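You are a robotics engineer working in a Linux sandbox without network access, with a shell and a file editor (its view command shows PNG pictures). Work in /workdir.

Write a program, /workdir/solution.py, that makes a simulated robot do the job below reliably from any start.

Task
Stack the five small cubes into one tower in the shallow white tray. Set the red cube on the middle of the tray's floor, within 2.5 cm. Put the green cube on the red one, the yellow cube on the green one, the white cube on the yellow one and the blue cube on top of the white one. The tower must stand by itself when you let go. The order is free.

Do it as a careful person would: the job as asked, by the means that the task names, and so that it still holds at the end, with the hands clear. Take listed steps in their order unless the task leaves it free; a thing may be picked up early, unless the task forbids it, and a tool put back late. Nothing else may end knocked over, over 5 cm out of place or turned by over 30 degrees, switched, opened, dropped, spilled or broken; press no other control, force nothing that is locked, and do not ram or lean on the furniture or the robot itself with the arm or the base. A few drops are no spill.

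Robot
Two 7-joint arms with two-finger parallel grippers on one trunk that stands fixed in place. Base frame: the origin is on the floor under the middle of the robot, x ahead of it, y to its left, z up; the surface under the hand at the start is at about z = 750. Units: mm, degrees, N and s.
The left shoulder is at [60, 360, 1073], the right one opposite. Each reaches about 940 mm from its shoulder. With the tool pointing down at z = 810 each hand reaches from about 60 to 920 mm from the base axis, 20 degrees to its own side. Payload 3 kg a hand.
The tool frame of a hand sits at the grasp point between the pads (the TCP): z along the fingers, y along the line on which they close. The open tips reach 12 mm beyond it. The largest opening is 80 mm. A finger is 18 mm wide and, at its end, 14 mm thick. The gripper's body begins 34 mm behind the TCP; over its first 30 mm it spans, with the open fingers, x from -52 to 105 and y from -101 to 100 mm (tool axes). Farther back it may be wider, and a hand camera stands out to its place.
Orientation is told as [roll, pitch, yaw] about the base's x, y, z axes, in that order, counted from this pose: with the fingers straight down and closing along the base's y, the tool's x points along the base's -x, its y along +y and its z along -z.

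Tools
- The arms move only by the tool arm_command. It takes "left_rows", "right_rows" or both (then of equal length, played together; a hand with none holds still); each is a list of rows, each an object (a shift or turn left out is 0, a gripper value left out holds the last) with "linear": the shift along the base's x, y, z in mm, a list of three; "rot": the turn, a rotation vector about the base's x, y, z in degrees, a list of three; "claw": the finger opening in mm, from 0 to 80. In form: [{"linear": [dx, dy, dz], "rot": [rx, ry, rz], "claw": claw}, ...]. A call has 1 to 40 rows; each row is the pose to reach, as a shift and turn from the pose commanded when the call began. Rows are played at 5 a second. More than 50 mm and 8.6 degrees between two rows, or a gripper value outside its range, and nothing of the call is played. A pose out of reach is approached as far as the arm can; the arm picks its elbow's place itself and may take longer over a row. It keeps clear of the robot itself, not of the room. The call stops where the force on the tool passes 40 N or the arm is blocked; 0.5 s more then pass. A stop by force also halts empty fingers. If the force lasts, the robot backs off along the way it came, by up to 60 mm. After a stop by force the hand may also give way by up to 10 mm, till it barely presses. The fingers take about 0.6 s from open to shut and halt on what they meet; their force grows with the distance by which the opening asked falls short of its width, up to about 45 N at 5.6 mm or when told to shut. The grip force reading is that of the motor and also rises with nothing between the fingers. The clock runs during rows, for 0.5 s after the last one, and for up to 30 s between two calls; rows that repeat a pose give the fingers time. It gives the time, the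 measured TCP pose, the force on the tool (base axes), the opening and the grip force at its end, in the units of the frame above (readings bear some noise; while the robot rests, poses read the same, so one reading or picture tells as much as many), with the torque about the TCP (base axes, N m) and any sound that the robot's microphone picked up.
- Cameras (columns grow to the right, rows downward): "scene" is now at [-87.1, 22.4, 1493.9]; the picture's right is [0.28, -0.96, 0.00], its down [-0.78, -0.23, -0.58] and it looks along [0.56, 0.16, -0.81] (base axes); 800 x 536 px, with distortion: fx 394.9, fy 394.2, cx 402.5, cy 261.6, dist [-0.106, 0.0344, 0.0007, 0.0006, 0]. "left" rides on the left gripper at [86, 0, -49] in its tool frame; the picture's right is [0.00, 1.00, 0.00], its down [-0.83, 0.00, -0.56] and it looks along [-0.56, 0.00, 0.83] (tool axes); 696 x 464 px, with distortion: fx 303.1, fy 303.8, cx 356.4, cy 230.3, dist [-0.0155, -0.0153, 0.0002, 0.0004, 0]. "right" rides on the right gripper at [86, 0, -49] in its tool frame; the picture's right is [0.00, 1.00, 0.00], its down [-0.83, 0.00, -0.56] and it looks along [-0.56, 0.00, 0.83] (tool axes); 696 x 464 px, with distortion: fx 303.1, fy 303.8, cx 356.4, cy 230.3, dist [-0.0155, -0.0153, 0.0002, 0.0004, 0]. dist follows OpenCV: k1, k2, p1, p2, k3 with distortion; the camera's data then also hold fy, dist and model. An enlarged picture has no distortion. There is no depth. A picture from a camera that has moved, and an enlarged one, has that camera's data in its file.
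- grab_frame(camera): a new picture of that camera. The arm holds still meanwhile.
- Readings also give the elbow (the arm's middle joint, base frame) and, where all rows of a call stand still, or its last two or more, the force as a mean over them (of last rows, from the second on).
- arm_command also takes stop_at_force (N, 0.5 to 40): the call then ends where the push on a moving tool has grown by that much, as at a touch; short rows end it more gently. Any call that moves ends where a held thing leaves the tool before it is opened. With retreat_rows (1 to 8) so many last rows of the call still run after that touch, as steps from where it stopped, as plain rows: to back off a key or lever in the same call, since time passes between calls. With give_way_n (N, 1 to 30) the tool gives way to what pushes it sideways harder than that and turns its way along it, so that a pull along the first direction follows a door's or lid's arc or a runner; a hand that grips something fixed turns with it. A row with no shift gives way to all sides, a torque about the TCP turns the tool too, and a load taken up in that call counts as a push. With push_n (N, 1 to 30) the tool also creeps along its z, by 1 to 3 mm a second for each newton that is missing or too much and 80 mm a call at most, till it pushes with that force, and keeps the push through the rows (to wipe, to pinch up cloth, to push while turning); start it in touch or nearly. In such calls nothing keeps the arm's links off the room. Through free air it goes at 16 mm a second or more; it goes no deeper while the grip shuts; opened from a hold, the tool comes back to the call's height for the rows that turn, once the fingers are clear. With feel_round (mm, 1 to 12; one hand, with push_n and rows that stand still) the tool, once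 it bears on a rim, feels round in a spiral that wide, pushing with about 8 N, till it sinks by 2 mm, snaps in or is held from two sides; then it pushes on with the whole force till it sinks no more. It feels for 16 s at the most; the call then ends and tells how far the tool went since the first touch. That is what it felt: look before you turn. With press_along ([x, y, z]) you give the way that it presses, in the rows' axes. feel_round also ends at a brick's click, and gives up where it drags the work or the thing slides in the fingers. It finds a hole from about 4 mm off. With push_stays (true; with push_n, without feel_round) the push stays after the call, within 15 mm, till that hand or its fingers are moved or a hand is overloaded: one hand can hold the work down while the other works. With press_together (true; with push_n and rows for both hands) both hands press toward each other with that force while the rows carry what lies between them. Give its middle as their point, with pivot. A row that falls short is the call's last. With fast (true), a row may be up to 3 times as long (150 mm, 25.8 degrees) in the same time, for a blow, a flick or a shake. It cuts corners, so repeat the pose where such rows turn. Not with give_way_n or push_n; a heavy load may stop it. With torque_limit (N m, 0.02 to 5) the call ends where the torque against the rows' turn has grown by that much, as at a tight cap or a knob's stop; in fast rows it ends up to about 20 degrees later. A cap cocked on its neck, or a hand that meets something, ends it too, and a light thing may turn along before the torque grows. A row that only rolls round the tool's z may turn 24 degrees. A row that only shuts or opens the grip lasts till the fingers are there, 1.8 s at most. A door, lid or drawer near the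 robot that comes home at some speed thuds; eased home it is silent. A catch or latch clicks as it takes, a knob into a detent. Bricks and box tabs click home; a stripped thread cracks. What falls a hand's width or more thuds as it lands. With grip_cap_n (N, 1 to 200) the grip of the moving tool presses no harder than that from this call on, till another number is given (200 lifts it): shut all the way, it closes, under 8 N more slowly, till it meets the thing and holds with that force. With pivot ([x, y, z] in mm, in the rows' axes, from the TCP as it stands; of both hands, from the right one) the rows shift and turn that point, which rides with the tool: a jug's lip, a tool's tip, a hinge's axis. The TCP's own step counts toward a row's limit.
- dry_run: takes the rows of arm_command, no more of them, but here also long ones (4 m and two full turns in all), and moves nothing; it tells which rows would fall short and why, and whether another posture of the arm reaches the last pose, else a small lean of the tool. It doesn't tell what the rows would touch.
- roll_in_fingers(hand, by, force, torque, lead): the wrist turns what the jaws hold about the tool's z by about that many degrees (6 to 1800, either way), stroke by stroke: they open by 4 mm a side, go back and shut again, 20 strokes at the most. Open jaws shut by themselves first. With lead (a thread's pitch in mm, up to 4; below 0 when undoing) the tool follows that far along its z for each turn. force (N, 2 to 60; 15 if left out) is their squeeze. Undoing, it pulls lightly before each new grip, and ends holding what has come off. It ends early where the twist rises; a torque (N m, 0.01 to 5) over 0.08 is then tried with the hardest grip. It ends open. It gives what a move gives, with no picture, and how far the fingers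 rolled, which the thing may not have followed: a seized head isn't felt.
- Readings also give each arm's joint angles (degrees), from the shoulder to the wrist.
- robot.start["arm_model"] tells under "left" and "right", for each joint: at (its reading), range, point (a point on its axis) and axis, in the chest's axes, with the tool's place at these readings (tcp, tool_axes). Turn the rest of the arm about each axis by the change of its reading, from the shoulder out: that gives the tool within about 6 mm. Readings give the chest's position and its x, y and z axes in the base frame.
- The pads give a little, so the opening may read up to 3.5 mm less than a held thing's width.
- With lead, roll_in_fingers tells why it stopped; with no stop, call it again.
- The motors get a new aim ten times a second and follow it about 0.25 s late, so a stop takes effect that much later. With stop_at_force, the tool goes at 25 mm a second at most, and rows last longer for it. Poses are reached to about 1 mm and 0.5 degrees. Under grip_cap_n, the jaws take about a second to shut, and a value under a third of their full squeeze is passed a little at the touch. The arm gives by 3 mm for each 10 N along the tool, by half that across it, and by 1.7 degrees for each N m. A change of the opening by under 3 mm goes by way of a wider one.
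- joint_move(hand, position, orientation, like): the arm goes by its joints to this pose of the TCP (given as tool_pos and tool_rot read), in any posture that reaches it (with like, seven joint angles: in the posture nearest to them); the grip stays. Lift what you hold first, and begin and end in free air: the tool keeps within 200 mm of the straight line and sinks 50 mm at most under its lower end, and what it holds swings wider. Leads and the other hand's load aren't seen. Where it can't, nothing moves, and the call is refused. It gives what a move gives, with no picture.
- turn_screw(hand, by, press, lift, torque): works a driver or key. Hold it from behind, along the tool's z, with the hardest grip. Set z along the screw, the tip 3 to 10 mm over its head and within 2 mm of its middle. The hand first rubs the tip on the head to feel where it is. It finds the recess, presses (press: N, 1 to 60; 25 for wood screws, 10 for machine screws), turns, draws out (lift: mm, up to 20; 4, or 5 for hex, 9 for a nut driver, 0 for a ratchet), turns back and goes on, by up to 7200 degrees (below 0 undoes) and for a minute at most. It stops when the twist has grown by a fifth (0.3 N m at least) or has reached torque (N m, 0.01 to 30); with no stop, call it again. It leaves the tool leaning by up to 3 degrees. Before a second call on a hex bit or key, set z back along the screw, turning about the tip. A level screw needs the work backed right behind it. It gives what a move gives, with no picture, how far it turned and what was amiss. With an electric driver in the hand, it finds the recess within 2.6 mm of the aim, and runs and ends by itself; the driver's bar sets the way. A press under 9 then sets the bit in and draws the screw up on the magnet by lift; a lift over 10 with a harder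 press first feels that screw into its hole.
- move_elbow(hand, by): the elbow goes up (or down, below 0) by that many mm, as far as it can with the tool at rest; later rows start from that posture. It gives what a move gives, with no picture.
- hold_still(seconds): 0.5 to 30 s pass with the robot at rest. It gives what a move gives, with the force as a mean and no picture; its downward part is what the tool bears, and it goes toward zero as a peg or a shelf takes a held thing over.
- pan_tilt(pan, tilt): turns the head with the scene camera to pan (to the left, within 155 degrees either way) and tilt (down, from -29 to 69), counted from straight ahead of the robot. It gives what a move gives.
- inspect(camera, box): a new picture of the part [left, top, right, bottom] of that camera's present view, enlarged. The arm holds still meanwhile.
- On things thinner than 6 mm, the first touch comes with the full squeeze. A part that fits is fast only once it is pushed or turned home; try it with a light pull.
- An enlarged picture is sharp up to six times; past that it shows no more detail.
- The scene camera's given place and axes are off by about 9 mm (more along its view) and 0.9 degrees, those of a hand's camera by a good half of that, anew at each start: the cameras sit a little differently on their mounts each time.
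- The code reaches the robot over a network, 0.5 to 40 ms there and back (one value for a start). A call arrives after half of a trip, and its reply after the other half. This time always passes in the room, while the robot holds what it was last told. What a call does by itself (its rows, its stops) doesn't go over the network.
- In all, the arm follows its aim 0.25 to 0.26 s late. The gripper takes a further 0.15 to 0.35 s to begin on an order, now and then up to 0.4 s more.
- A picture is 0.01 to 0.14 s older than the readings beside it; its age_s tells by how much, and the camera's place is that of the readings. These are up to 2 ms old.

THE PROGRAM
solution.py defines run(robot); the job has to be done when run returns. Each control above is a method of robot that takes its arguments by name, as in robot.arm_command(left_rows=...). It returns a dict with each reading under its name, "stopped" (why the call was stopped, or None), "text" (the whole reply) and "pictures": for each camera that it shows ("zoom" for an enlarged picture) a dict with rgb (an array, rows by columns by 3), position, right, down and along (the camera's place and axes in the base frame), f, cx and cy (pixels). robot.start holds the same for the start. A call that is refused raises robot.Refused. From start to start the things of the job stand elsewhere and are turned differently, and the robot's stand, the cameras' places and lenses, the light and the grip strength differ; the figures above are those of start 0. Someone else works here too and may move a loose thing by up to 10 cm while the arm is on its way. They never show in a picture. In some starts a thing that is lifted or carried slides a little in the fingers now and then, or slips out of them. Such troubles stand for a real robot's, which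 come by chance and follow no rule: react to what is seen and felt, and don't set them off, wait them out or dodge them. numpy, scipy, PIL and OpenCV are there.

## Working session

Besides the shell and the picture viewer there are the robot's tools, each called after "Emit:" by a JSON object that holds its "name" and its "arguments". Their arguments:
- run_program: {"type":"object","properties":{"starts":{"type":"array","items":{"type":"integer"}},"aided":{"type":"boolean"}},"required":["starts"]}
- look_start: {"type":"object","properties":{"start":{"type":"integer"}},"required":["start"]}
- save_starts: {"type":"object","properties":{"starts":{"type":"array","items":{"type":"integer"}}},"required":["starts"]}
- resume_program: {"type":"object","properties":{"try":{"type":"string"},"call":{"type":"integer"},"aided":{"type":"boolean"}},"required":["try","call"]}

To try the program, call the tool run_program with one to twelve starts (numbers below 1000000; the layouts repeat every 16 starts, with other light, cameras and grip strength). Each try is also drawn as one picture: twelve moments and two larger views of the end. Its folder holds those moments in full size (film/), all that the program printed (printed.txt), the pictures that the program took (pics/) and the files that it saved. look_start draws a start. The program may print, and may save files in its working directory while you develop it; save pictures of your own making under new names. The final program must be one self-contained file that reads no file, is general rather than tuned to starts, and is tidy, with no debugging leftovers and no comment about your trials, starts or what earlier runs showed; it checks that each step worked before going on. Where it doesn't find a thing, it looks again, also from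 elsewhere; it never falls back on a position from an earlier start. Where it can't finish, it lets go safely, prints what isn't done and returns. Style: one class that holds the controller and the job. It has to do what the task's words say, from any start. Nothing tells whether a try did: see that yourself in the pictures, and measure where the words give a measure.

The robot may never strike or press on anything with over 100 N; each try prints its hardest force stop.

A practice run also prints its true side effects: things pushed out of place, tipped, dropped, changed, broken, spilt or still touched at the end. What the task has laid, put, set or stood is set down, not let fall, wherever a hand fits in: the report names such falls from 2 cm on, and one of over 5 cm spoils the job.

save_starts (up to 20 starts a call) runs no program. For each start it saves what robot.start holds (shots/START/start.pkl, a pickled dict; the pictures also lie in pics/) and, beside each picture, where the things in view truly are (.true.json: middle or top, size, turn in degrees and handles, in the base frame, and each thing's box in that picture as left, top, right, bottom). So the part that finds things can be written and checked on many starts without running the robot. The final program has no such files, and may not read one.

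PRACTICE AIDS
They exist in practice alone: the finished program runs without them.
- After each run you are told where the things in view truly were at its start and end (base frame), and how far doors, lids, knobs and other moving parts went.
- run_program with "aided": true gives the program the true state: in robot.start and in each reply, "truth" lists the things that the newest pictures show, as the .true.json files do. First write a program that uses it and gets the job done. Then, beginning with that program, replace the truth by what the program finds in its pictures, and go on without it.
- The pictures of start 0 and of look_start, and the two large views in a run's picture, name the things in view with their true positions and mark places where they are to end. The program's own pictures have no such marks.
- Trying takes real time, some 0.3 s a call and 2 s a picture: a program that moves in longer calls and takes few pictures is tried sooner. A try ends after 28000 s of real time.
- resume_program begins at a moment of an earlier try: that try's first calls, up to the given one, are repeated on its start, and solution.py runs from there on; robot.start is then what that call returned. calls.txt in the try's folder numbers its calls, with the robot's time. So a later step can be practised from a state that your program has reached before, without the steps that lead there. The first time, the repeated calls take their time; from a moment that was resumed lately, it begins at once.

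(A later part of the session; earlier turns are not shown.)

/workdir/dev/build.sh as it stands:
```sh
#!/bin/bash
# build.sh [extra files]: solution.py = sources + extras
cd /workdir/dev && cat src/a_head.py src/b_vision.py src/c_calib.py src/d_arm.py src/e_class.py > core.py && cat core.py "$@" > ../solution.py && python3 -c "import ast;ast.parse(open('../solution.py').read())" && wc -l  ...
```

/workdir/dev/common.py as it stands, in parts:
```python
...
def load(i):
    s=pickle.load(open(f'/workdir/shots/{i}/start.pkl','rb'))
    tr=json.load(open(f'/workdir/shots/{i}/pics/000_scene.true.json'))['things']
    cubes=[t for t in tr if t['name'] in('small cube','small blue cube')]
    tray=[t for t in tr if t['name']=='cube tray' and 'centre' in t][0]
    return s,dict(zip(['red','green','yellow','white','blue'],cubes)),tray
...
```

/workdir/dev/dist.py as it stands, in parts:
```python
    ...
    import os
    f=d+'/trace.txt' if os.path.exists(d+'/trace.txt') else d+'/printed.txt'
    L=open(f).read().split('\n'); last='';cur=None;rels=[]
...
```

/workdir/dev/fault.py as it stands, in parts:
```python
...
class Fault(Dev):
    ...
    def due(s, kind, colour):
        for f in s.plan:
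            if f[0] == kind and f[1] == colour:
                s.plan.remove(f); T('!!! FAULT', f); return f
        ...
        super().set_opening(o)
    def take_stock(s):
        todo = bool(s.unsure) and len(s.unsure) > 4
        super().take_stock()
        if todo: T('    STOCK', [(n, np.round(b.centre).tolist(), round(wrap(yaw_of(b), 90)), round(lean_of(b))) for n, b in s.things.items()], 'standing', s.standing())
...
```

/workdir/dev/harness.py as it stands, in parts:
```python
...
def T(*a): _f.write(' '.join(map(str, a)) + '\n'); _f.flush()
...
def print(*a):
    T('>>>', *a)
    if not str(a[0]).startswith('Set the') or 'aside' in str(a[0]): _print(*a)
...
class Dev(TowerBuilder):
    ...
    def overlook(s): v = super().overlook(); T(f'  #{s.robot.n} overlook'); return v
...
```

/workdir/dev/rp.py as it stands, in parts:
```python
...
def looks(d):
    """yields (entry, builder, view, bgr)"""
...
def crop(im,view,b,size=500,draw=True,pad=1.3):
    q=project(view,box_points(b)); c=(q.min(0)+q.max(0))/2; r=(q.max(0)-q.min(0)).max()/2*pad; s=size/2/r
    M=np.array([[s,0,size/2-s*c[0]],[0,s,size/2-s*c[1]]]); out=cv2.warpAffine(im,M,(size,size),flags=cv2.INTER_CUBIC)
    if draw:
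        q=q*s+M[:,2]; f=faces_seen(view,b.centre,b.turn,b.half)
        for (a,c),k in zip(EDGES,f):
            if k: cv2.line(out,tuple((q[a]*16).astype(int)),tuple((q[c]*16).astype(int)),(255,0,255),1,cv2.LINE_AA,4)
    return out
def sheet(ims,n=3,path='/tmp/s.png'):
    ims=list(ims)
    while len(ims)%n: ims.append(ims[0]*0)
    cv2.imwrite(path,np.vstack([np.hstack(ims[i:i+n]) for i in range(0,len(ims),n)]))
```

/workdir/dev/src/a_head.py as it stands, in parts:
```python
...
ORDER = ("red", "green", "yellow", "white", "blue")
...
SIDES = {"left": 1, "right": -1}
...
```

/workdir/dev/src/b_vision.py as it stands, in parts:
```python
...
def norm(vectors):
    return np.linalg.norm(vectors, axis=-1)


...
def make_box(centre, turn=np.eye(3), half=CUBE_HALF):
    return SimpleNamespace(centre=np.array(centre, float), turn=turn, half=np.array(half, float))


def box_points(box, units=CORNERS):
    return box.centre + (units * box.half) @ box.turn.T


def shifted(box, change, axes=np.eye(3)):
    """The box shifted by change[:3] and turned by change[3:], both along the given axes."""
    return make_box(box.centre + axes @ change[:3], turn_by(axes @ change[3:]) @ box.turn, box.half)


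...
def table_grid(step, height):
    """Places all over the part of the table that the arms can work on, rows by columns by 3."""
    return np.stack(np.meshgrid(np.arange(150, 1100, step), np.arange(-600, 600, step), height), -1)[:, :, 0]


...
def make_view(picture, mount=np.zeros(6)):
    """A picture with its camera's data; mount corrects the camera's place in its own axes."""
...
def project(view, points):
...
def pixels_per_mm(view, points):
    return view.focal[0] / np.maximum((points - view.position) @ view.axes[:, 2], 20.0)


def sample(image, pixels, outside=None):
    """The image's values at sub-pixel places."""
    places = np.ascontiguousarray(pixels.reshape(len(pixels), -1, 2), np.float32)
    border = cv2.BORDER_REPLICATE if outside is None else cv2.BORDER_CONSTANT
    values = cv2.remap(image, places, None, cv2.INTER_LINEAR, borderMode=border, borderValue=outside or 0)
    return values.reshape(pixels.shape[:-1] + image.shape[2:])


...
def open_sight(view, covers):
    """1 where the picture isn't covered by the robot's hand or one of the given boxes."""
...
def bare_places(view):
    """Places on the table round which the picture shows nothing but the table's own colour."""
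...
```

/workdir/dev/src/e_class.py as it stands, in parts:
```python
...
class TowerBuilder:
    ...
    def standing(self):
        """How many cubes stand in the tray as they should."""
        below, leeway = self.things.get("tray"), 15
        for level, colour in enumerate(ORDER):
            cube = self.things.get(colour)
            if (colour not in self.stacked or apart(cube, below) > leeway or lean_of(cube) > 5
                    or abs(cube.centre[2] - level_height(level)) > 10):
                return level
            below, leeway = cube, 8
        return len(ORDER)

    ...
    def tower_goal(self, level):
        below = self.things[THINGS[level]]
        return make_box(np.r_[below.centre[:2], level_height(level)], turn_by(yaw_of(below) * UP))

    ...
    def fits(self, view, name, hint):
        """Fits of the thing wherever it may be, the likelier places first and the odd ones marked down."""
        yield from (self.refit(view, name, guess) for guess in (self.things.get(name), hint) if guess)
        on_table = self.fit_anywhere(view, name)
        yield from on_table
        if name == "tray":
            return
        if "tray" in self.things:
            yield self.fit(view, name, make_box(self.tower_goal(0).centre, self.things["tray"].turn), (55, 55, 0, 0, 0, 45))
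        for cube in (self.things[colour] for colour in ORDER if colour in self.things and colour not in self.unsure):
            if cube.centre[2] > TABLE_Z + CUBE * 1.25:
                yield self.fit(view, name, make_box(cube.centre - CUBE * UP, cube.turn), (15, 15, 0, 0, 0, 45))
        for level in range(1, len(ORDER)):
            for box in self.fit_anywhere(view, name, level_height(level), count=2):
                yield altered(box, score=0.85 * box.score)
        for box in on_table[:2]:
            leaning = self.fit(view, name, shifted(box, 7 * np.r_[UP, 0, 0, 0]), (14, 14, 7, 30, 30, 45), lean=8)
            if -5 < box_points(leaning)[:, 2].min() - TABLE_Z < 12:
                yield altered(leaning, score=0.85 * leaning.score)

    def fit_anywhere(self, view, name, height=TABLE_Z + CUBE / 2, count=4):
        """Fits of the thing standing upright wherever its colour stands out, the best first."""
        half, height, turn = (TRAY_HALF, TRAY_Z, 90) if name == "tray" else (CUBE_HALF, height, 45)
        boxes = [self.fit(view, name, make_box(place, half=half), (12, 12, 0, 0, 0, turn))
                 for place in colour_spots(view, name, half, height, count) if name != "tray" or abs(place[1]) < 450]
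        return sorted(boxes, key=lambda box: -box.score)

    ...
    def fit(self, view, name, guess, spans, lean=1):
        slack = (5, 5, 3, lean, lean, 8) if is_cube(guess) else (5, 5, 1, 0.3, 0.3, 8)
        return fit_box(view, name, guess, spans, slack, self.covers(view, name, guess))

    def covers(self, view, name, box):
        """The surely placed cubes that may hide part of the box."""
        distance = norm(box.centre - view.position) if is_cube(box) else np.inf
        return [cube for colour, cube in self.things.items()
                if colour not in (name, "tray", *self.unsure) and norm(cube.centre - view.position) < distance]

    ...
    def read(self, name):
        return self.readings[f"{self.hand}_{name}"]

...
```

```bash
cd /workdir/dev && cat > t23.py <<'EOF'
from rp import *
import re
def cases():
    for d in sorted(glob.glob('/workdir/runs/01[67]*')):
        tr=open(d+'/trace.txt').read().split('\n'); on=None
        for i,l in enumerate(tr):
            if 'white cube slipped' in l:
                t=[x for x in tr[i-4:i] if 'TRUTH' in x][0]; t=eval(t[t.index('['):])
                cs=[c for c in t if c[0]=='small c']; w=cs[-1]; tray=[c for c in t if c[0]=='cube tr']
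                if not tray or norm(np.array(w[1][:2])-tray[0][1][:2])>80: continue
                ns=[]
                for m in tr[i:]:
                    if m.startswith('grasp'): break
                    if ' look ' in m: ns.append(int(m.split()[0][1:]))
                for e,ld in looks(d):
                    if e['n'] in ns:
                        j,v,bgr=ld(); 
                        if sample(open_sight(v,[]),project(v,np.array([w[1]],float)),outside=0)[0]<.5: continue
                        yield d[-11:],e['n'],j,v,bgr,np.array(w[1],float)
def rough(view,box,sight):
    g=getattr(view,'g',None)
    if g is None:
        view.g=g=norm(np.dstack([cv2.Sobel(view.tones,cv2.CV_32F,a,1-a,scale=1/8) for a in(0,1)])).astype(np.float32)
    eye=box.turn.T@(view.position-box.centre); t=np.linspace(-.7,.7,8); U=[]
    for ax in range(3):
        if abs(eye[ax])/norm(eye)>0.3:
            U+=[np.insert(np.array(u),ax,np.sign(eye[ax])) for u in itertools.product(t,t)]
    p=project(view,box_points(box,np.array(U))); s=sample(sight,p,outside=0)>.9
    x=sample(g,p)[s]
    return np.percentile(x,[50,75,90]) if len(x) else np.zeros(3)
if __name__=='__main__':
  for d,n,j,v,bgr,w in cases():
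    j.unsure={'white'}; j.things.pop('white',None)
    if j.things['yellow'].centre[2]<840: continue
    tray=j.things['tray']; bs=[]
    for u in itertools.product((-18,18),(-40,0,40)):
        bs.append(j.fit(v,'white',make_box(np.r_[tray.centre[:2],774]+tray.turn@np.r_[u,0],tray.turn),(18,18,0,0,0,45)))
    bs+=j.fit_anywhere(v,'white')
    bs.sort(key=lambda b:-b.score)
    print(d,n,' | '.join(f"{'T' if norm(b.centre-w)<7 else 'f'} {b.score:.2f} {rough(v,b,open_sight(v,j.covers(v,'white',b)))}" for b in bs[:4] if b.score>.45))
EOF
python3 t23.py
```

```text
016_start13 121 f 0.62 [2.3 3.8 7.7] | T 0.59 [5.4 6.6 7.4] | f 0.53 [2.  3.9 6.4] | f 0.52 [4.6 6.5 8.5]
016_start13 123 f 0.70 [3.6 5.1 6.5] | T 0.70 [3.7 5.  6.4] | f 0.54 [ 4.7  8.8 12.1] | f 0.53 [ 4.6  9.2 14. ]
016_start13 125 T 0.67 [1.3 1.6 2.8] | f 0.63 [3.  4.8 7.6] | f 0.62 [3.  4.9 7.7] | f 0.61 [2.8 5.5 8. ]
016_start13 127 T 0.82 [3.8 5.  6.3] | f 0.69 [ 4.4  7.2 15.2] | f 0.57 [2.  3.3 4.5] | f 0.53 [ 3.6  6.9 12.9]
016_start13 129 f 0.61 [3.6 6.5 9.8] | T 0.60 [6.1 6.5 6.7] | f 0.57 [ 3.8  7.1 13.9] | f 0.54 [2.  3.3 5.3]
016_start13 131 T 0.70 [2.9 5.3 6.4] | T 0.66 [2.8 5.1 6.5] | T 0.65 [2.9 4.8 6.5] | f 0.54 [ 4.2  8.7 12.1]
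016_start13 133 f 0.81 [2.8 3.5 5.1] | f 0.80 [2.9 3.5 5.1] | f 0.80 [2.7 3.3 5.2] | f 0.67 [2.7 4.  5.1]
016_start13 135 f 0.58 [ 1.8  3.9 11.2] | f 0.55 [1.9 4.7 8.6] | f 0.55 [1.8 4.8 8.4] | f 0.54 [ 6.  11.  15.1]
016_start13 137 f 0.59 [ 3.3  6.8 11.8] | f 0.54 [ 4.  14.3 33.1] | f 0.53 [2.9 4.5 7.1] | f 0.51 [ 3.5 12.6 33.5]
016_start13 142 T 0.81 [2.8 4.9 5.9] | T 0.79 [2.8 4.9 5.9] | f 0.60 [2.  3.6 7.8] | f 0.48 [ 3.5  9.2 13.8]
016_start14 98 T 1.00 [2.3 4.1 6.5] | T 0.97 [2.2 4.2 6.4] | f 0.63 [3.7 5.5 7.4] | f 0.62 [3.6 4.9 6.9]
016_start14 100 T 1.00 [1.7 2.6 3.6] | T 1.00 [1.6 2.5 3.6] | f 0.71 [2.9 3.8 5.3] | f 0.63 [2.9 4.  5.3]
017_start13 146 T 0.60 [4.7 5.7 7. ] | T 0.60 [4.2 5.5 6.9] | T 0.57 [4.6 5.7 6.9] | f 0.53 [2.8 5.1 6.9]
017_start13 148 f 0.56 [2.2 5.1 8.5] | f 0.56 [2.3 5.1 8.2] | f 0.55 [ 2.2  8.6 12.5] | f 0.54 [2.2 4.1 5.8]
017_start13 150 f 0.55 [4.4 6.2 8.8] | f 0.55 [4.4 6.2 8.8] | f 0.49 [ 3.8  6.5 19.2] | f 0.49 [3.2 5.1 7. ]
017_start13 152 T 0.84 [3.5 5.2 6.2] | T 0.74 [ 4.3  6.2 12.1] | f 0.61 [ 3.6  9.8 14.7] | f 0.55 [ 3.1  5.7 14.6]
017_start13 154 f 0.66 [3.3 5.4 8.1] | f 0.63 [3.1 5.3 7.9] | f 0.50 [2.9 3.9 5. ] | f 0.50 [2.8 4.7 6.4]
017_start13 156 f 0.56 [3.9 7.1 9. ] | f 0.52 [4.  7.1 8.9] | f 0.47 [1.9 2.9 5.1] | f 0.46 [1.3 1.8 2.1]
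017_start13 158 f 0.78 [3.8 5.  6.6] | f 0.78 [3.7 4.9 6.9] | f 0.69 [3.3 4.8 6.3] | f 0.57 [3.2 5.1 7.5]
017_start13 160 T 0.72 [2.4 3.6 5.1] | f 0.65 [ 5.4 11.6 20.9] | f 0.57 [2.  4.4 8.3] | f 0.57 [2.  4.4 8.2]
017_start13 162 f 0.66 [3.  4.7 6.6] | f 0.66 [3.2 5.2 6.7] | f 0.52 [1.6 2.6 6.7] | f 0.51 [2.7 5.2 7.6]
017_start13 167 T 0.75 [2.8 4.7 5.6] | f 0.62 [ 3.3  8.6 13.4] | f 0.59 [ 2.9  6.2 10. ] | f 0.57 [ 3.2  8.5 12.2]
017_start13 169 f 0.68 [3.2 4.5 6.5] | f 0.67 [3.2 4.8 6.5] | f 0.65 [3.4 5.1 7.1] | f 0.65 [3.3 5.2 7. ]
017_start13 171 T 0.64 [2.6 4.5 5.7] | T 0.64 [2.6 4.7 5.8] | T 0.60 [2.7 4.5 5.6] | f 0.58 [ 6.1  9.3 11.6]
017_start13 173 f 0.65 [ 3.2  6.3 11.4] | f 0.64 [ 3.3  5.9 11.5] | f 0.58 [2.2 3.6 9.6] | f 0.58 [ 2.2  3.5 10. ]
017_start13 175 f 0.67 [2.9 4.9 6.9] | f 0.66 [2.8 4.8 6.9] | f 0.66 [2.3 3.6 4.8] | f 0.59 [3.3 5.1 9.5]
017_start13 177 T 0.72 [2.3 4.1 5.8] | T 0.70 [2.2 4.  5.8] | f 0.52 [ 5.8  9.6 12.2] | f 0.50 [ 3.5  8.5 10.1]
017_start13 181 T 0.84 [2.7 4.1 5.6] | f 0.80 [2.3 3.5 5.1] | f 0.77 [2.2 3.5 6. ] | f 0.59 [1.9 2.9 8. ]
017_start13 183 T 0.73 [2.5 4.1 5.3] | f 0.72 [2.8 3.7 4.9] | f 0.58 [2.8 3.8 4.7] | f 0.54 [ 5.4 11.5 16.4]
017_start14 96 T 1.00 [4.3 6.1 7.1] | f 0.68 [3.8 5.4 7.7] | f 0.62 [1.9 4.2 8.5] | f 0.61 [3.2 4.5 5.4]
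017_start14 98 T 1.00 [1.9 3.8 4.6] | T 1.00 [1.9 3.9 4.7] | T 0.62 [2.6 4.4 5.8] | f 0.59 [ 5.6 11.5 19.2]
017_start28 97 f 0.63 [ 4.8  9.3 11.9] | f 0.59 [ 5.6  9.1 19.5] | f 0.57 [ 5.1  8.2 11.4] | f 0.55 [ 3.7  5.7 16.2]
017_start28 99 f 0.61 [ 4.7  7.5 11.4] | f 0.60 [ 6.9 10.3 35.4] | f 0.55 [ 6.4 10.7 27.8] | f 0.49 [ 6.8 11.1 14.9]
017_start28 101 f 0.57 [ 6.3 11.1 17. ] | f 0.56 [ 6.  12.8 17. ] | f 0.54 [1.9 3.6 8.4] | f 0.51 [ 5.7 13.  19.1]
017_start28 105 f 0.67 [ 5.3 10.9 14.7] | f 0.66 [ 5.6  9.2 13.5] | f 0.56 [ 5.4 11.1 14.3] | f 0.55 [ 5.  10.2 19.9]
017_start31 135 f 0.67 [2.9 4.9 6.5] | f 0.67 [2.8 4.9 6.4] | f 0.54 [2.2 3.4 5.9] | f 0.53 [2.2 3.4 6.1]
017_start31 137 T 1.00 [2.6 3.6 4.1] | T 1.00 [2.6 3.5 4.2] | f 0.60 [1.9 3.8 7.1] | f 0.59 [2.7 3.8 5.5]
017_start31 139 f 0.58 [ 3.9  6.7 15.5] | f 0.56 [2.1 3.9 4.8] | f 0.54 [2.1 3.4 4.3] | f 0.54 [ 3.9  7.2 19.1]
```

```bash
cd /workdir/dev && cat > t24.py <<'EOF'
from t23 import *
ims=[]
for d,n,j,v,bgr,w in cases():
    if (d,n) in (('017_start13',152),('017_start13',167),('017_start13',158),('017_start14',96),('017_start31',137),('016_start13',135)):
        t=make_box(w); rough(v,t,open_sight(v,[]))
        ims+=[crop(bgr,v,t,330,False,2.4),crop(cv2.cvtColor(np.clip(v.g*20,0,255).astype(np.uint8),cv2.COLOR_GRAY2BGR),v,t,330,False,2.4)]
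        print(pixels_per_mm(v,w),v.tones.max())
sheet(ims,4)
EOF
python3 t24.py
```

```text
1.1545702100505781 157.41696
0.7939771458708907 151.64209
0.7911663324103689 147.46399
0.9535120114601918 162.13109
0.801120155594739 140.72363
0.8827477387384689 146.14719
```

View /tmp/s.png

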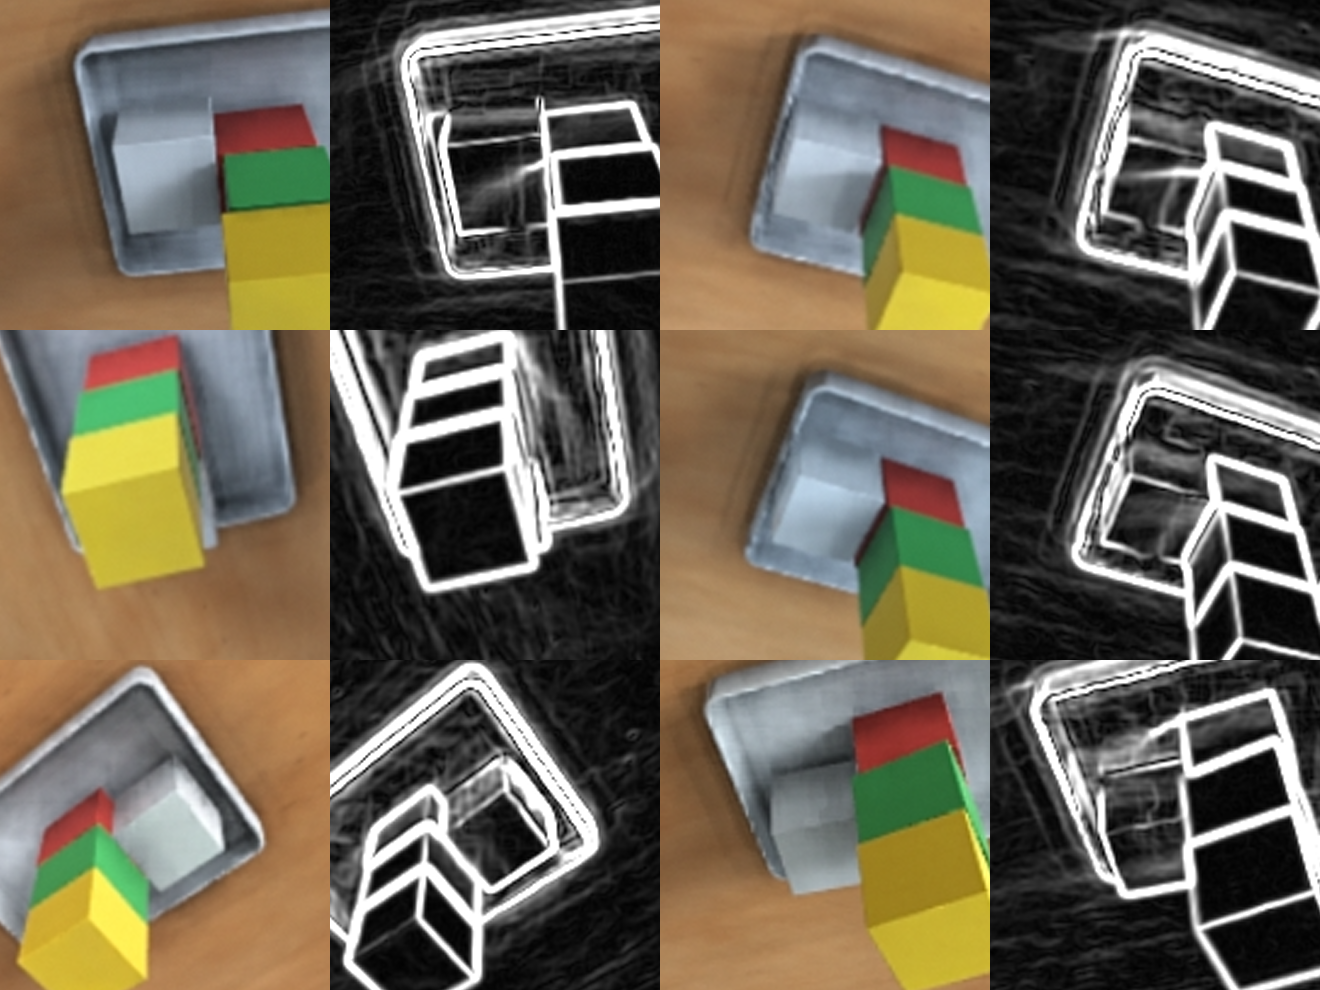

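```bash
cd /workdir/dev && python3 - <<'EOF'
def sub(p,*pairs):
    s=open(p).read()
    for a,b in pairs:
        assert s.count(a)==1,(p,s.count(a),a)
        s=s.replace(a,b)
    open(p,'w').write(s)
sub('src/e_class.py',
("""        if "tray" in self.things:
            yield self.fit(view, name, make_box(self.tower_goal(0).centre, self.things["tray"].turn), (55, 55, 0, 0, 0, 45))
""","""        if tray := self.things.get("tray"):
            for x, y in itertools.product((-18, 18), (-40, 0, 40)):
                guess = make_box(self.tower_goal(0).centre + tray.turn @ (x, y, 0), tray.turn)
                yield self.fit(view, name, guess, (18, 18, 0, 0, 0, 45))
"""),
("""self.things.get("tray"), 15""","""self.things.get("tray"), 19 if len(self.stacked) > 1 else 10"""))
EOF
cat > t25.py <<'EOF'
import json,glob,numpy as np
from common import load
seen={}
for i in range(32):
    s,c,t=load(i)
    for f in glob.glob(f'/workdir/shots/{i}/pics/*.true.json'):
        for x in json.load(open(f))['things']:
            top=x.get('foot_top_z',[0,x.get('top_z',0)])[1]
            if top>795 and 'centre' in x:
                seen.setdefault(x['name'],set()).add((tuple(np.round((np.array(x['centre'])-[*t['centre'][:2],0])/5).astype(int)*5),tuple(x.get('size',())),x.get('yaw'),top))
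for k,v in seen.items(): print(k,[(list(map(int,a)),b,c,d) for a,b,c,d in list(v)[:2]])
print([tuple(np.round(np.array(load(i)[1]['blue']['centre'][:2])-load(i)[2]['centre'][:2]).astype(int).tolist()) for i in range(16)])
print([tuple(np.round(np.array(load(i)[1]['white']['centre'][:2])-load(i)[2]['centre'][:2]).astype(int).tolist()) for i in range(16)])
EOF
python3 t25.py
```

```text
navy jumper ribbon [([230, 610, 790], (), None, 816.0)]
violet jumper ribbon [([245, 595, 785], (), None, 804.0)]
[(272, 276), (265, 286), (280, 343), (268, 242), (250, 261), (267, 282), (250, 261), (269, 260), (250, 261), (250, 261), (277, 304), (250, 261), (250, 261), (250, 261), (141, 219), (250, 261)]
[(37, 395), (-11, 372), (-5, 327), (38, 311), (13, 341), (9, 315), (49, 210), (57, 219), (25, 246), (1, 241), (55, 385), (0, 254), (23, 284), (25, 373), (-15, 217), (32, 361)]
```

View /workdir/runs/014_start31416/pics/005_scene.png

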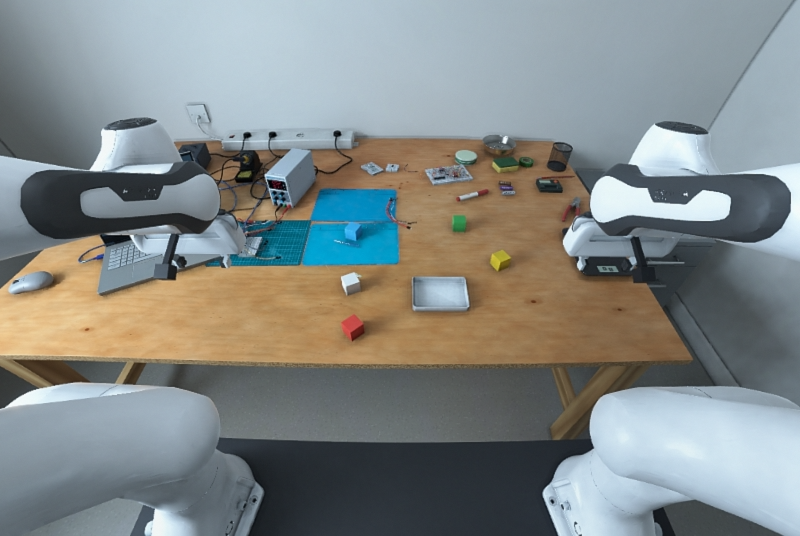

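```bash
cd /workdir/dev && cat > t26.py <<'EOF'
from rp import *
p='/workdir/runs/014_start31416/pics/005_scene'
pic=json.load(open(p+'.json')); pic['rgb']=cv2.imread(p+'.png')[...,::-1]; v=make_view(pic)
def back(px,z):
    r=least_squares(lambda x:project(v,np.r_[x,z])-px,[800,200]); return r.x
tray=back((440,294),760); print('tray',tray)
for n,px in dict(supply_front_left=(274,204),supply_front_right=(293,207),supply_back_right=(315,178),laptop_right=(215,260),laptop_front=(99,294),cup=(556,169)).items(): print(n,back(px,750)-tray)
for z in (830,850,870,900): print(z,back((284,177),z)-tray)
EOF
python3 t26.py
```

```text
tray [ 548.7 -102.3]
supply_front_left [434.6 573.5]
supply_front_right [414.7 497.8]
supply_back_right [609.4 452.5]
laptop_right [142.6 686.4]
laptop_front [  1.3 994.3]
cup [ 688.7 -545. ]
830 [489.3 531.2]
850 [456.5 518.6]
870 [423.7 505.9]
900 [374.5 487. ]
```

View /workdir/shots/3/pics/000_scene.png

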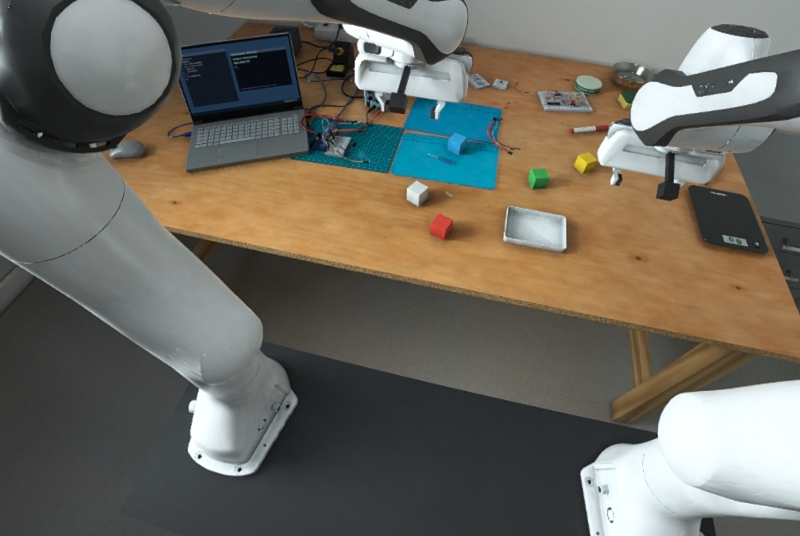

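```bash
cd /workdir/dev && sed -i 's/np.arange(-600, 600, step)/np.arange(-540, 540, step)/' src/b_vision.py && python3 - <<'EOF'
s=open('fault.py').read()
s=s.replace("    def take_stock(s):","""    blind = {}
    def find(s, n):
        if f := s.due('blind', n):
            s.blind = {n: f[2]}; s.things[n] = shifted(s.things[n], np.r_[-100, -250 * np.sign(s.things[n].centre[1]), 0, 0, 0, 0])
        super().find(n)
    def look_at(s, *a):
        for n in s.blind: s.blind[n] -= 1
        return super().look_at(*a)
    def search(s, v, n, **k): return None if s.blind.get(n, -1) >= 0 else super().search(v, n, **k)
    def stack(s, l):
        if s.due('giveup', ORDER[l]): raise LookupError('of a test')
        super().stack(l)
    def survey(s):
        if f := s.due('headblind', 'all'):
            s.overlook(); s.bare = bare_places(s.overlook())
            for h in SIDES: s.calibrate(h)
        else: super().survey()
    def calibrate(s, h):
        if s.due('calfail', h):
            for c in ORDER: s.things[c] = shifted(s.things[c], np.r_[300, 0, 0, 0, 0, 0])
        super().calibrate(h)
    def take_stock(s):""")
open('fault.py','w').write(s)
EOF
cat > plans.txt <<'EOF'
{
2: [('blind','green',6),('blind','white',5),('giveup','blue')],
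3: [('headblind','all'),('slip','yellow',0.8),('slide','blue',0,-14,20)],
4: [('calfail','left'),('slipat','yellow',0,-22),('blind','blue',40)],
10: [('slip','green',0.3),('slip','blue',0.7)],
}
EOF
./build.sh harness.py fault.py
```

```text
1056 core.py
```

Emit:
{"name": "run_program", "arguments": {"starts": [18,19,20,26], "aided": true}}

```text
start 18: the program crashed; ended at 223 s after 132 calls; force stops 0; side effects: none; picture: runs/018_start18/film.png
truly, at the start (base frame, mm): small cube middle [495.0, 37.0, 770.0], turned 9.0 degrees; cube tray top [550.0, -100.0, 752.0], turned -94.0 degrees; small cube middle [729.0, -65.0, 770.0], turned -142.0 degrees; small cube middle [813.0, -244.0, 770.0], turned -70.0 degrees; small cube middle [545.0, 227.0, 770.0], turned 76.0 degrees; small blue cube middle [830.0, 243.0, 773.0], turned 170.0 degrees; cube tray middle [550.0, -100.0, 760.0], turned -90.0 degrees; mini screwdriver middle [761.0, 181.0, 756.0], turned -106.0 degrees; white ribbon connector middle [696.0, 383.0, 753.0], turned -85.0 degrees; near silicone mat middle [768.0, 163.0, 752.0], turned -88.0 degrees; white jumper ribbon middle [698.0, 458.0, 771.0]; purple jumper ribbon middle [726.0, 472.0, 774.0]; purple ribbon connector middle [766.0, 443.0, 753.0], turned -8.0 degrees; violet ribbon plug middle [710.0, 506.0, 768.0], turned -89.0 degrees; navy ribbon plug middle [703.0, 511.0, 768.0], turned -89.0 degrees; white ribbon plug middle [721.0, 509.0, 768.0], turned -89.0 degrees
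truly, at the end (base frame, mm): small cube middle [550.0, -99.0, 774.0], turned 1.0 degrees; cube tray top [550.0, -100.0, 752.0], turned -94.0 degrees; small cube middle [549.0, -100.0, 814.0], turned -180.0 degrees; small cube middle [550.0, -101.0, 854.0], turned -90.0 degrees; small cube middle [549.0, -101.0, 894.0], turned 89.0 degrees; small blue cube middle [830.0, 243.0, 773.0], turned 170.0 degrees; cube tray middle [550.0, -100.0, 760.0], turned -90.0 degrees; parts scale tare button middle [639.0, -670.0, 769.0], slid to -0.0 (shut 0.0, open 2.0)
truly, parts that move: parts scale tare button slides from 0 (shut) to 2 (open) mm: -0 at the start, -0 to -0 on the way, -0 at the end
PLAN [('blind', 'green', 6), ('blind', 'white', 5), ('giveup', 'blue')]
Traceback (most recent call last):
  File "solution.py", line 1189, in run
    Fault(robot, plans.get(k, [])).run()
    ~~~~~~~~~~~~~~~~~~~~~~~~~~~~~~~~~~^^
  File "solution.py", line 1104, in run
    try: super().run()
         ~~~~~~~~~~~^^
  File "solution.py", line 553, in run
    self.build()
    ~~~~~~~~~~^^
  File "solution.py", line 566, in build
    self.take_stock()
    ~~~~~~~~~~~~~~~^^
  File "solution.py", line 1179, in take_stock
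    super().take_stock()
    ~~~~~~~~~~~~~~~~~~^^
  File "solution.py", line 820, in take_stock
    self.find(self.highest(self.unsure))
    ~~~~~~~~~^^^^^^^^^^^^^^^^^^^^^^^^^^^
  File "solution.py", line 1160, in find
    super().find(n)
    ~~~~~~~~~~~~^^^
  File "solution.py", line 1100, in find
    def find(s, n): T('find', n); super().find(n)
                                  ~~~~~~~~~~~~^^^
  File "solution.py", line 828, in find
    self.review(view)
    ~~~~~~~~~~~^^^^^^
  File "solution.py", line 873, in review
    elif (box := self.refit(view, name, known)).score > CERTAIN:
                 ~~~~~~~~~~^^^^^^^^^^^^^^^^^^^
  File "solution.py", line 1094, in refit
    def refit(s, v, n, k): b = super().refit(v, n, k); T('      refit', n, B(b)); return b
                                                                           ~^^^
  File "solution.py", line 1068, in B
    def B(b): return 'None' if not b else f"{b.centre} yaw {wrap(yaw_of(b),90):.1f} lean {lean_of(b):.1f}" + (f" s {b.score:.2f} (m {b.match:.2f} c {b.colour:.2f} v {b.seen:.2f})" if hasattr(b, 'score') else '')
                                                                                                                                     ^^^^^^^
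AttributeError: 'types.SimpleNamespace' object has no attribute 'match'

start 19: the program ran to its end; ended at 238 s after 148 calls; force stops 0; side effects: none; picture: runs/018_start19/film.png
truly, at the start (base frame, mm): small cube middle [539.0, 79.0, 770.0], turned -108.0 degrees; cube tray top [600.0, -150.0, 752.0], turned -94.0 degrees; small cube middle [780.0, -150.0, 770.0], turned -70.0 degrees; small cube middle [887.0, -284.0, 770.0], turned 127.0 degrees; small cube middle [638.0, 161.0, 770.0], turned -115.0 degrees; small blue cube middle [868.0, 92.0, 773.0], turned -110.0 degrees; cube tray middle [600.0, -150.0, 760.0], turned -90.0 degrees; mini screwdriver middle [810.0, 131.0, 756.0], turned -106.0 degrees; near silicone mat middle [818.0, 113.0, 752.0], turned -88.0 degrees; white ribbon connector middle [746.0, 334.0, 753.0], turned -85.0 degrees; white jumper ribbon middle [748.0, 409.0, 771.0]; purple jumper ribbon middle [776.0, 422.0, 774.0]; purple ribbon connector middle [816.0, 393.0, 753.0], turned -8.0 degrees; violet ribbon plug middle [760.0, 456.0, 768.0], turned -89.0 degrees; navy ribbon plug middle [753.0, 461.0, 768.0], turned -89.0 degrees
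truly, at the end (base frame, mm): small cube middle [598.0, -150.0, 774.0], turned -90.0 degrees; cube tray top [599.0, -150.0, 752.0], turned -94.0 degrees; small cube middle [599.0, -150.0, 814.0], turned -90.0 degrees; small cube middle [599.0, -151.0, 854.0], turned 90.0 degrees; small cube middle [600.0, -151.0, 894.0], turned -90.0 degrees; small blue cube middle [600.0, -151.0, 934.0], turned -91.0 degrees; cube tray middle [599.0, -150.0, 760.0], turned -90.0 degrees; white jumper ribbon middle [748.0, 409.0, 771.0]; white ribbon connector middle [746.0, 334.0, 753.0], turned -85.0 degrees
truly, parts that move: coarse current knob turns from 0 (shut) to 270 (open) degrees: 27 at the start, 27 to 27 on the way, 27 at the end
PLAN [('headblind', 'all'), ('slip', 'yellow', 0.8), ('slide', 'blue', 0, -14, 20)]
Looking again: the yellow cube slipped out of the fingers
The tower stands: red, green, yellow, white, blue

start 20: the program ran to its end; ended at 179 s after 108 calls; force stops 0; side effects: none; picture: runs/018_start20/film.png
truly, at the start (base frame, mm): small cube middle [496.0, 123.0, 770.0], turned -66.0 degrees; cube tray top [600.0, -150.0, 752.0], turned -94.0 degrees; small cube middle [751.0, -165.0, 770.0], turned 45.0 degrees; small cube middle [773.0, -303.0, 770.0], turned 119.0 degrees; small cube middle [613.0, 191.0, 770.0], turned -59.0 degrees; small blue cube middle [850.0, 111.0, 772.0], turned -113.0 degrees; mini screwdriver middle [810.0, 131.0, 756.0], turned -106.0 degrees; near silicone mat middle [818.0, 113.0, 752.0], turned -88.0 degrees; white ribbon connector middle [746.0, 334.0, 753.0], turned -85.0 degrees; cube tray middle [600.0, -150.0, 760.0], turned -90.0 degrees; white jumper ribbon middle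 [748.0, 409.0, 771.0]; purple jumper ribbon middle [776.0, 422.0, 774.0]; purple ribbon connector middle [816.0, 393.0, 753.0], turned -8.0 degrees; violet ribbon plug middle [760.0, 456.0, 768.0], turned -89.0 degrees; navy ribbon plug middle [753.0, 461.0, 768.0], turned -89.0 degrees; white ribbon plug middle [771.0, 459.0, 768.0], turned -89.0 degrees
truly, at the end (base frame, mm): small cube middle [599.0, -149.0, 774.0], turned -90.0 degrees; cube tray top [600.0, -150.0, 752.0], turned -94.0 degrees; small cube middle [599.0, -149.0, 814.0], turned 0.0 degrees; small cube middle [708.0, -226.0, 770.0], turned -15.0 degrees; small cube middle [613.0, 191.0, 770.0], turned -59.0 degrees; small blue cube middle [850.0, 111.0, 772.0], turned -113.0 degrees; cube tray middle [600.0, -150.0, 760.0], turned -90.0 degrees; white jumper ribbon middle [748.0, 409.0, 771.0]; white ribbon connector middle [746.0, 334.0, 753.0], turned -85.0 degrees
PLAN [('calfail', 'left'), ('slipat', 'yellow', 0, -22), ('blind', 'blue', 40)]
Looking again: the yellow cube slipped out of the fingers
Not done, as the blue cube is nowhere to be seen. Still to stack: yellow, white, blue

start 26: the program ran to its end; ended at 287 s after 171 calls; force stops 0; side effects: none; picture: runs/018_start26/film.png
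truly, at the start (base frame, mm): small cube middle [609.0, 75.0, 770.0], turned 4.0 degrees; cube tray top [650.0, -100.0, 752.0], turned -94.0 degrees; small cube middle [902.0, -93.0, 770.0], turned -29.0 degrees; small cube middle [842.0, -172.0, 770.0], turned 0.0 degrees; small cube middle [705.0, 285.0, 770.0], turned 163.0 degrees; small blue cube middle [927.0, 204.0, 773.0], turned -1.0 degrees; cube tray middle [650.0, -100.0, 760.0], turned -90.0 degrees; white ribbon connector middle [796.0, 384.0, 753.0], turned -85.0 degrees; white jumper ribbon middle [798.0, 459.0, 771.0]; mini screwdriver middle [860.0, 181.0, 756.0], turned -106.0 degrees; purple jumper ribbon middle [826.0, 472.0, 774.0]; near silicone mat middle [868.0, 163.0, 752.0], turned -88.0 degrees; navy ribbon plug middle [803.0, 511.0, 768.0], turned -89.0 degrees
truly, at the end (base frame, mm): small cube middle [649.0, -100.0, 774.0], turned 0.0 degrees; cube tray top [650.0, -100.0, 752.0], turned -94.0 degrees; small cube middle [650.0, -100.0, 814.0], turned 0.0 degrees; small cube middle [650.0, -100.0, 854.0], turned 90.0 degrees; small cube middle [650.0, -102.0, 894.0], turned 178.0 degrees; small blue cube middle [650.0, -101.0, 934.0], turned -2.0 degrees
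truly, parts that move: coarse current knob turns from 0 (shut) to 270 (open) degrees: 27 at the start, 27 to 27 on the way, 27 at the end; fine current knob turns from 0 (shut) to 270 (open) degrees: 185 at the start, 185 to 185 on the way, 185 at the end
PLAN [('slip', 'green', 0.3), ('slip', 'blue', 0.7)]
Set the yellow cube aside
Looking again: the green cube slipped out of the fingers
Looking again: the blue cube slipped out of the fingers
The tower stands: red, green, yellow, white, blue
```

```bash
cd /workdir/dev && sed -i "s/if hasattr(b, 'score') else ''/if hasattr(b, 'match') else ''/" harness.py rp.py && grep -v refit ../runs/018_start18/trace.txt | sed -n '/FAULT/,$p' | grep -v '^  #.* n[0-9]' | cut -c1-130 | tail -42 | head -30
```

```text
find white
  #120 look left
  #122 look left
    note tray [550.  -98.3 761.9] yaw 0.4 lean 0.0 s 0.85 (m 0.86 c 0.70 v 1.00)
  #124 look left
  #127 overlook
  #129 look right
  #132 look left
Traceback (most recent call last):
  File "solution.py", line 1104, in run
    try: super().run()
         ~~~~~~~~~~~^^
  File "solution.py", line 553, in run
    self.build()
    ~~~~~~~~~~^^
  File "solution.py", line 566, in build
    self.take_stock()
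    ~~~~~~~~~~~~~~~^^
  File "solution.py", line 1179, in take_stock
    super().take_stock()
    ~~~~~~~~~~~~~~~~~~^^
  File "solution.py", line 820, in take_stock
    self.find(self.highest(self.unsure))
    ~~~~~~~~~^^^^^^^^^^^^^^^^^^^^^^^^^^^
  File "solution.py", line 1160, in find
    super().find(n)
    ~~~~~~~~~~~~^^^
  File "solution.py", line 1100, in find
    def find(s, n): T('find', n); super().find(n)
                                  ~~~~~~~~~~~~^^^
```

Emit:
{"name": "save_starts", "arguments": {"starts": [200,201,202,203,204,205,206,207,208,209,210,211,212,213,214,215,216,217,218,219]}}

```text
shots/200: start.pkl, pics/000_scene.true.json, pics/000_right.true.json, pics/000_left.true.json
shots/201: start.pkl, pics/000_scene.true.json, pics/000_right.true.json, pics/000_left.true.json
shots/202: start.pkl, pics/000_scene.true.json, pics/000_right.true.json, pics/000_left.true.json
shots/203: start.pkl, pics/000_scene.true.json, pics/000_right.true.json, pics/000_left.true.json
shots/204: start.pkl, pics/000_scene.true.json, pics/000_right.true.json, pics/000_left.true.json
shots/205: start.pkl, pics/000_scene.true.json, pics/000_right.true.json, pics/000_left.true.json
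shots/206: start.pkl, pics/000_scene.true.json, pics/000_right.true.json, pics/000_left.true.json
shots/207: start.pkl, pics/000_scene.true.json, pics/000_right.true.json, pics/000_left.true.json
shots/208: start.pkl, pics/000_scene.true.json, pics/000_right.true.json, pics/000_left.true.json
shots/209: start.pkl, pics/000_scene.true.json, pics/000_right.true.json, pics/000_left.true.json
shots/210: start.pkl, pics/000_scene.true.json, pics/000_right.true.json, pics/000_left.true.json
shots/211: start.pkl, pics/000_scene.true.json, pics/000_right.true.json, pics/000_left.true.json
shots/212: start.pkl, pics/000_scene.true.json, pics/000_right.true.json, pics/000_left.true.json
shots/213: start.pkl, pics/000_scene.true.json, pics/000_right.true.json, pics/000_left.true.json
shots/214: start.pkl, pics/000_scene.true.json, pics/000_right.true.json, pics/000_left.true.json
shots/215: start.pkl, pics/000_scene.true.json, pics/000_right.true.json, pics/000_left.true.json
shots/216: start.pkl, pics/000_scene.true.json, pics/000_right.true.json, pics/000_left.true.json
shots/217: start.pkl, pics/000_scene.true.json, pics/000_right.true.json, pics/000_left.true.json
shots/218: start.pkl, pics/000_scene.true.json, pics/000_right.true.json, pics/000_left.true.json
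shots/219: start.pkl, pics/000_scene.true.json, pics/000_right.true.json, pics/000_left.true.json
```

Emit:
{"name": "save_starts", "arguments": {"starts": [220,221,222,223,224,225,226,227,228,229,230,231,232,233,234,235,236,237,238,239]}}

```text
shots/220: start.pkl, pics/000_scene.true.json, pics/000_right.true.json, pics/000_left.true.json
shots/221: start.pkl, pics/000_scene.true.json, pics/000_right.true.json, pics/000_left.true.json
shots/222: start.pkl, pics/000_scene.true.json, pics/000_right.true.json, pics/000_left.true.json
shots/223: start.pkl, pics/000_scene.true.json, pics/000_right.true.json, pics/000_left.true.json
shots/224: start.pkl, pics/000_scene.true.json, pics/000_right.true.json, pics/000_left.true.json
shots/225: start.pkl, pics/000_scene.true.json, pics/000_right.true.json, pics/000_left.true.json
shots/226: start.pkl, pics/000_scene.true.json, pics/000_right.true.json, pics/000_left.true.json
shots/227: start.pkl, pics/000_scene.true.json, pics/000_right.true.json, pics/000_left.true.json
shots/228: start.pkl, pics/000_scene.true.json, pics/000_right.true.json, pics/000_left.true.json
shots/229: start.pkl, pics/000_scene.true.json, pics/000_right.true.json, pics/000_left.true.json
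shots/230: start.pkl, pics/000_scene.true.json, pics/000_right.true.json, pics/000_left.true.json
shots/231: start.pkl, pics/000_scene.true.json, pics/000_right.true.json, pics/000_left.true.json
shots/232: start.pkl, pics/000_scene.true.json, pics/000_right.true.json, pics/000_left.true.json
shots/233: start.pkl, pics/000_scene.true.json, pics/000_right.true.json, pics/000_left.true.json
shots/234: start.pkl, pics/000_scene.true.json, pics/000_right.true.json, pics/000_left.true.json
shots/235: start.pkl, pics/000_scene.true.json, pics/000_right.true.json, pics/000_left.true.json
shots/236: start.pkl, pics/000_scene.true.json, pics/000_right.true.json, pics/000_left.true.json
shots/237: start.pkl, pics/000_scene.true.json, pics/000_right.true.json, pics/000_left.true.json
shots/238: start.pkl, pics/000_scene.true.json, pics/000_right.true.json, pics/000_left.true.json
shots/239: start.pkl, pics/000_scene.true.json, pics/000_right.true.json, pics/000_left.true.json
```

Emit:
{"name": "save_starts", "arguments": {"starts": [240,241,242,243,244,245,246,247,248,249,250,251,252,253,254,255,256,257,258,259]}}

```text
shots/240: start.pkl, pics/000_scene.true.json, pics/000_right.true.json, pics/000_left.true.json
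shots/241: start.pkl, pics/000_scene.true.json, pics/000_right.true.json, pics/000_left.true.json
shots/242: start.pkl, pics/000_scene.true.json, pics/000_right.true.json, pics/000_left.true.json
shots/243: start.pkl, pics/000_scene.true.json, pics/000_right.true.json, pics/000_left.true.json
shots/244: start.pkl, pics/000_scene.true.json, pics/000_right.true.json, pics/000_left.true.json
shots/245: start.pkl, pics/000_scene.true.json, pics/000_right.true.json, pics/000_left.true.json
shots/246: start.pkl, pics/000_scene.true.json, pics/000_right.true.json, pics/000_left.true.json
shots/247: start.pkl, pics/000_scene.true.json, pics/000_right.true.json, pics/000_left.true.json
shots/248: start.pkl, pics/000_scene.true.json, pics/000_right.true.json, pics/000_left.true.json
shots/249: start.pkl, pics/000_scene.true.json, pics/000_right.true.json, pics/000_left.true.json
shots/250: start.pkl, pics/000_scene.true.json, pics/000_right.true.json, pics/000_left.true.json
shots/251: start.pkl, pics/000_scene.true.json, pics/000_right.true.json, pics/000_left.true.json
shots/252: start.pkl, pics/000_scene.true.json, pics/000_right.true.json, pics/000_left.true.json
shots/253: start.pkl, pics/000_scene.true.json, pics/000_right.true.json, pics/000_left.true.json
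shots/254: start.pkl, pics/000_scene.true.json, pics/000_right.true.json, pics/000_left.true.json
shots/255: start.pkl, pics/000_scene.true.json, pics/000_right.true.json, pics/000_left.true.json
shots/256: start.pkl, pics/000_scene.true.json, pics/000_right.true.json, pics/000_left.true.json
shots/257: start.pkl, pics/000_scene.true.json, pics/000_right.true.json, pics/000_left.true.json
shots/258: start.pkl, pics/000_scene.true.json, pics/000_right.true.json, pics/000_left.true.json
shots/259: start.pkl, pics/000_scene.true.json, pics/000_right.true.json, pics/000_left.true.json
```

Emit:
{"name": "save_starts", "arguments": {"starts": [260,261,262,263,264,265,266,267,268,269,270,271,272,273,274,275,276,277,278,279]}}

```text
shots/260: start.pkl, pics/000_scene.true.json, pics/000_right.true.json, pics/000_left.true.json
shots/261: start.pkl, pics/000_scene.true.json, pics/000_right.true.json, pics/000_left.true.json
shots/262: start.pkl, pics/000_scene.true.json, pics/000_right.true.json, pics/000_left.true.json
shots/263: start.pkl, pics/000_scene.true.json, pics/000_right.true.json, pics/000_left.true.json
shots/264: start.pkl, pics/000_scene.true.json, pics/000_right.true.json, pics/000_left.true.json
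shots/265: start.pkl, pics/000_scene.true.json, pics/000_right.true.json, pics/000_left.true.json
shots/266: start.pkl, pics/000_scene.true.json, pics/000_right.true.json, pics/000_left.true.json
shots/267: start.pkl, pics/000_scene.true.json, pics/000_right.true.json, pics/000_left.true.json
shots/268: start.pkl, pics/000_scene.true.json, pics/000_right.true.json, pics/000_left.true.json
shots/269: start.pkl, pics/000_scene.true.json, pics/000_right.true.json, pics/000_left.true.json
shots/270: start.pkl, pics/000_scene.true.json, pics/000_right.true.json, pics/000_left.true.json
shots/271: start.pkl, pics/000_scene.true.json, pics/000_right.true.json, pics/000_left.true.json
shots/272: start.pkl, pics/000_scene.true.json, pics/000_right.true.json, pics/000_left.true.json
shots/273: start.pkl, pics/000_scene.true.json, pics/000_right.true.json, pics/000_left.true.json
shots/274: start.pkl, pics/000_scene.true.json, pics/000_right.true.json, pics/000_left.true.json
shots/275: start.pkl, pics/000_scene.true.json, pics/000_right.true.json, pics/000_left.true.json
shots/276: start.pkl, pics/000_scene.true.json, pics/000_right.true.json, pics/000_left.true.json
shots/277: start.pkl, pics/000_scene.true.json, pics/000_right.true.json, pics/000_left.true.json
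shots/278: start.pkl, pics/000_scene.true.json, pics/000_right.true.json, pics/000_left.true.json
shots/279: start.pkl, pics/000_scene.true.json, pics/000_right.true.json, pics/000_left.true.json
```

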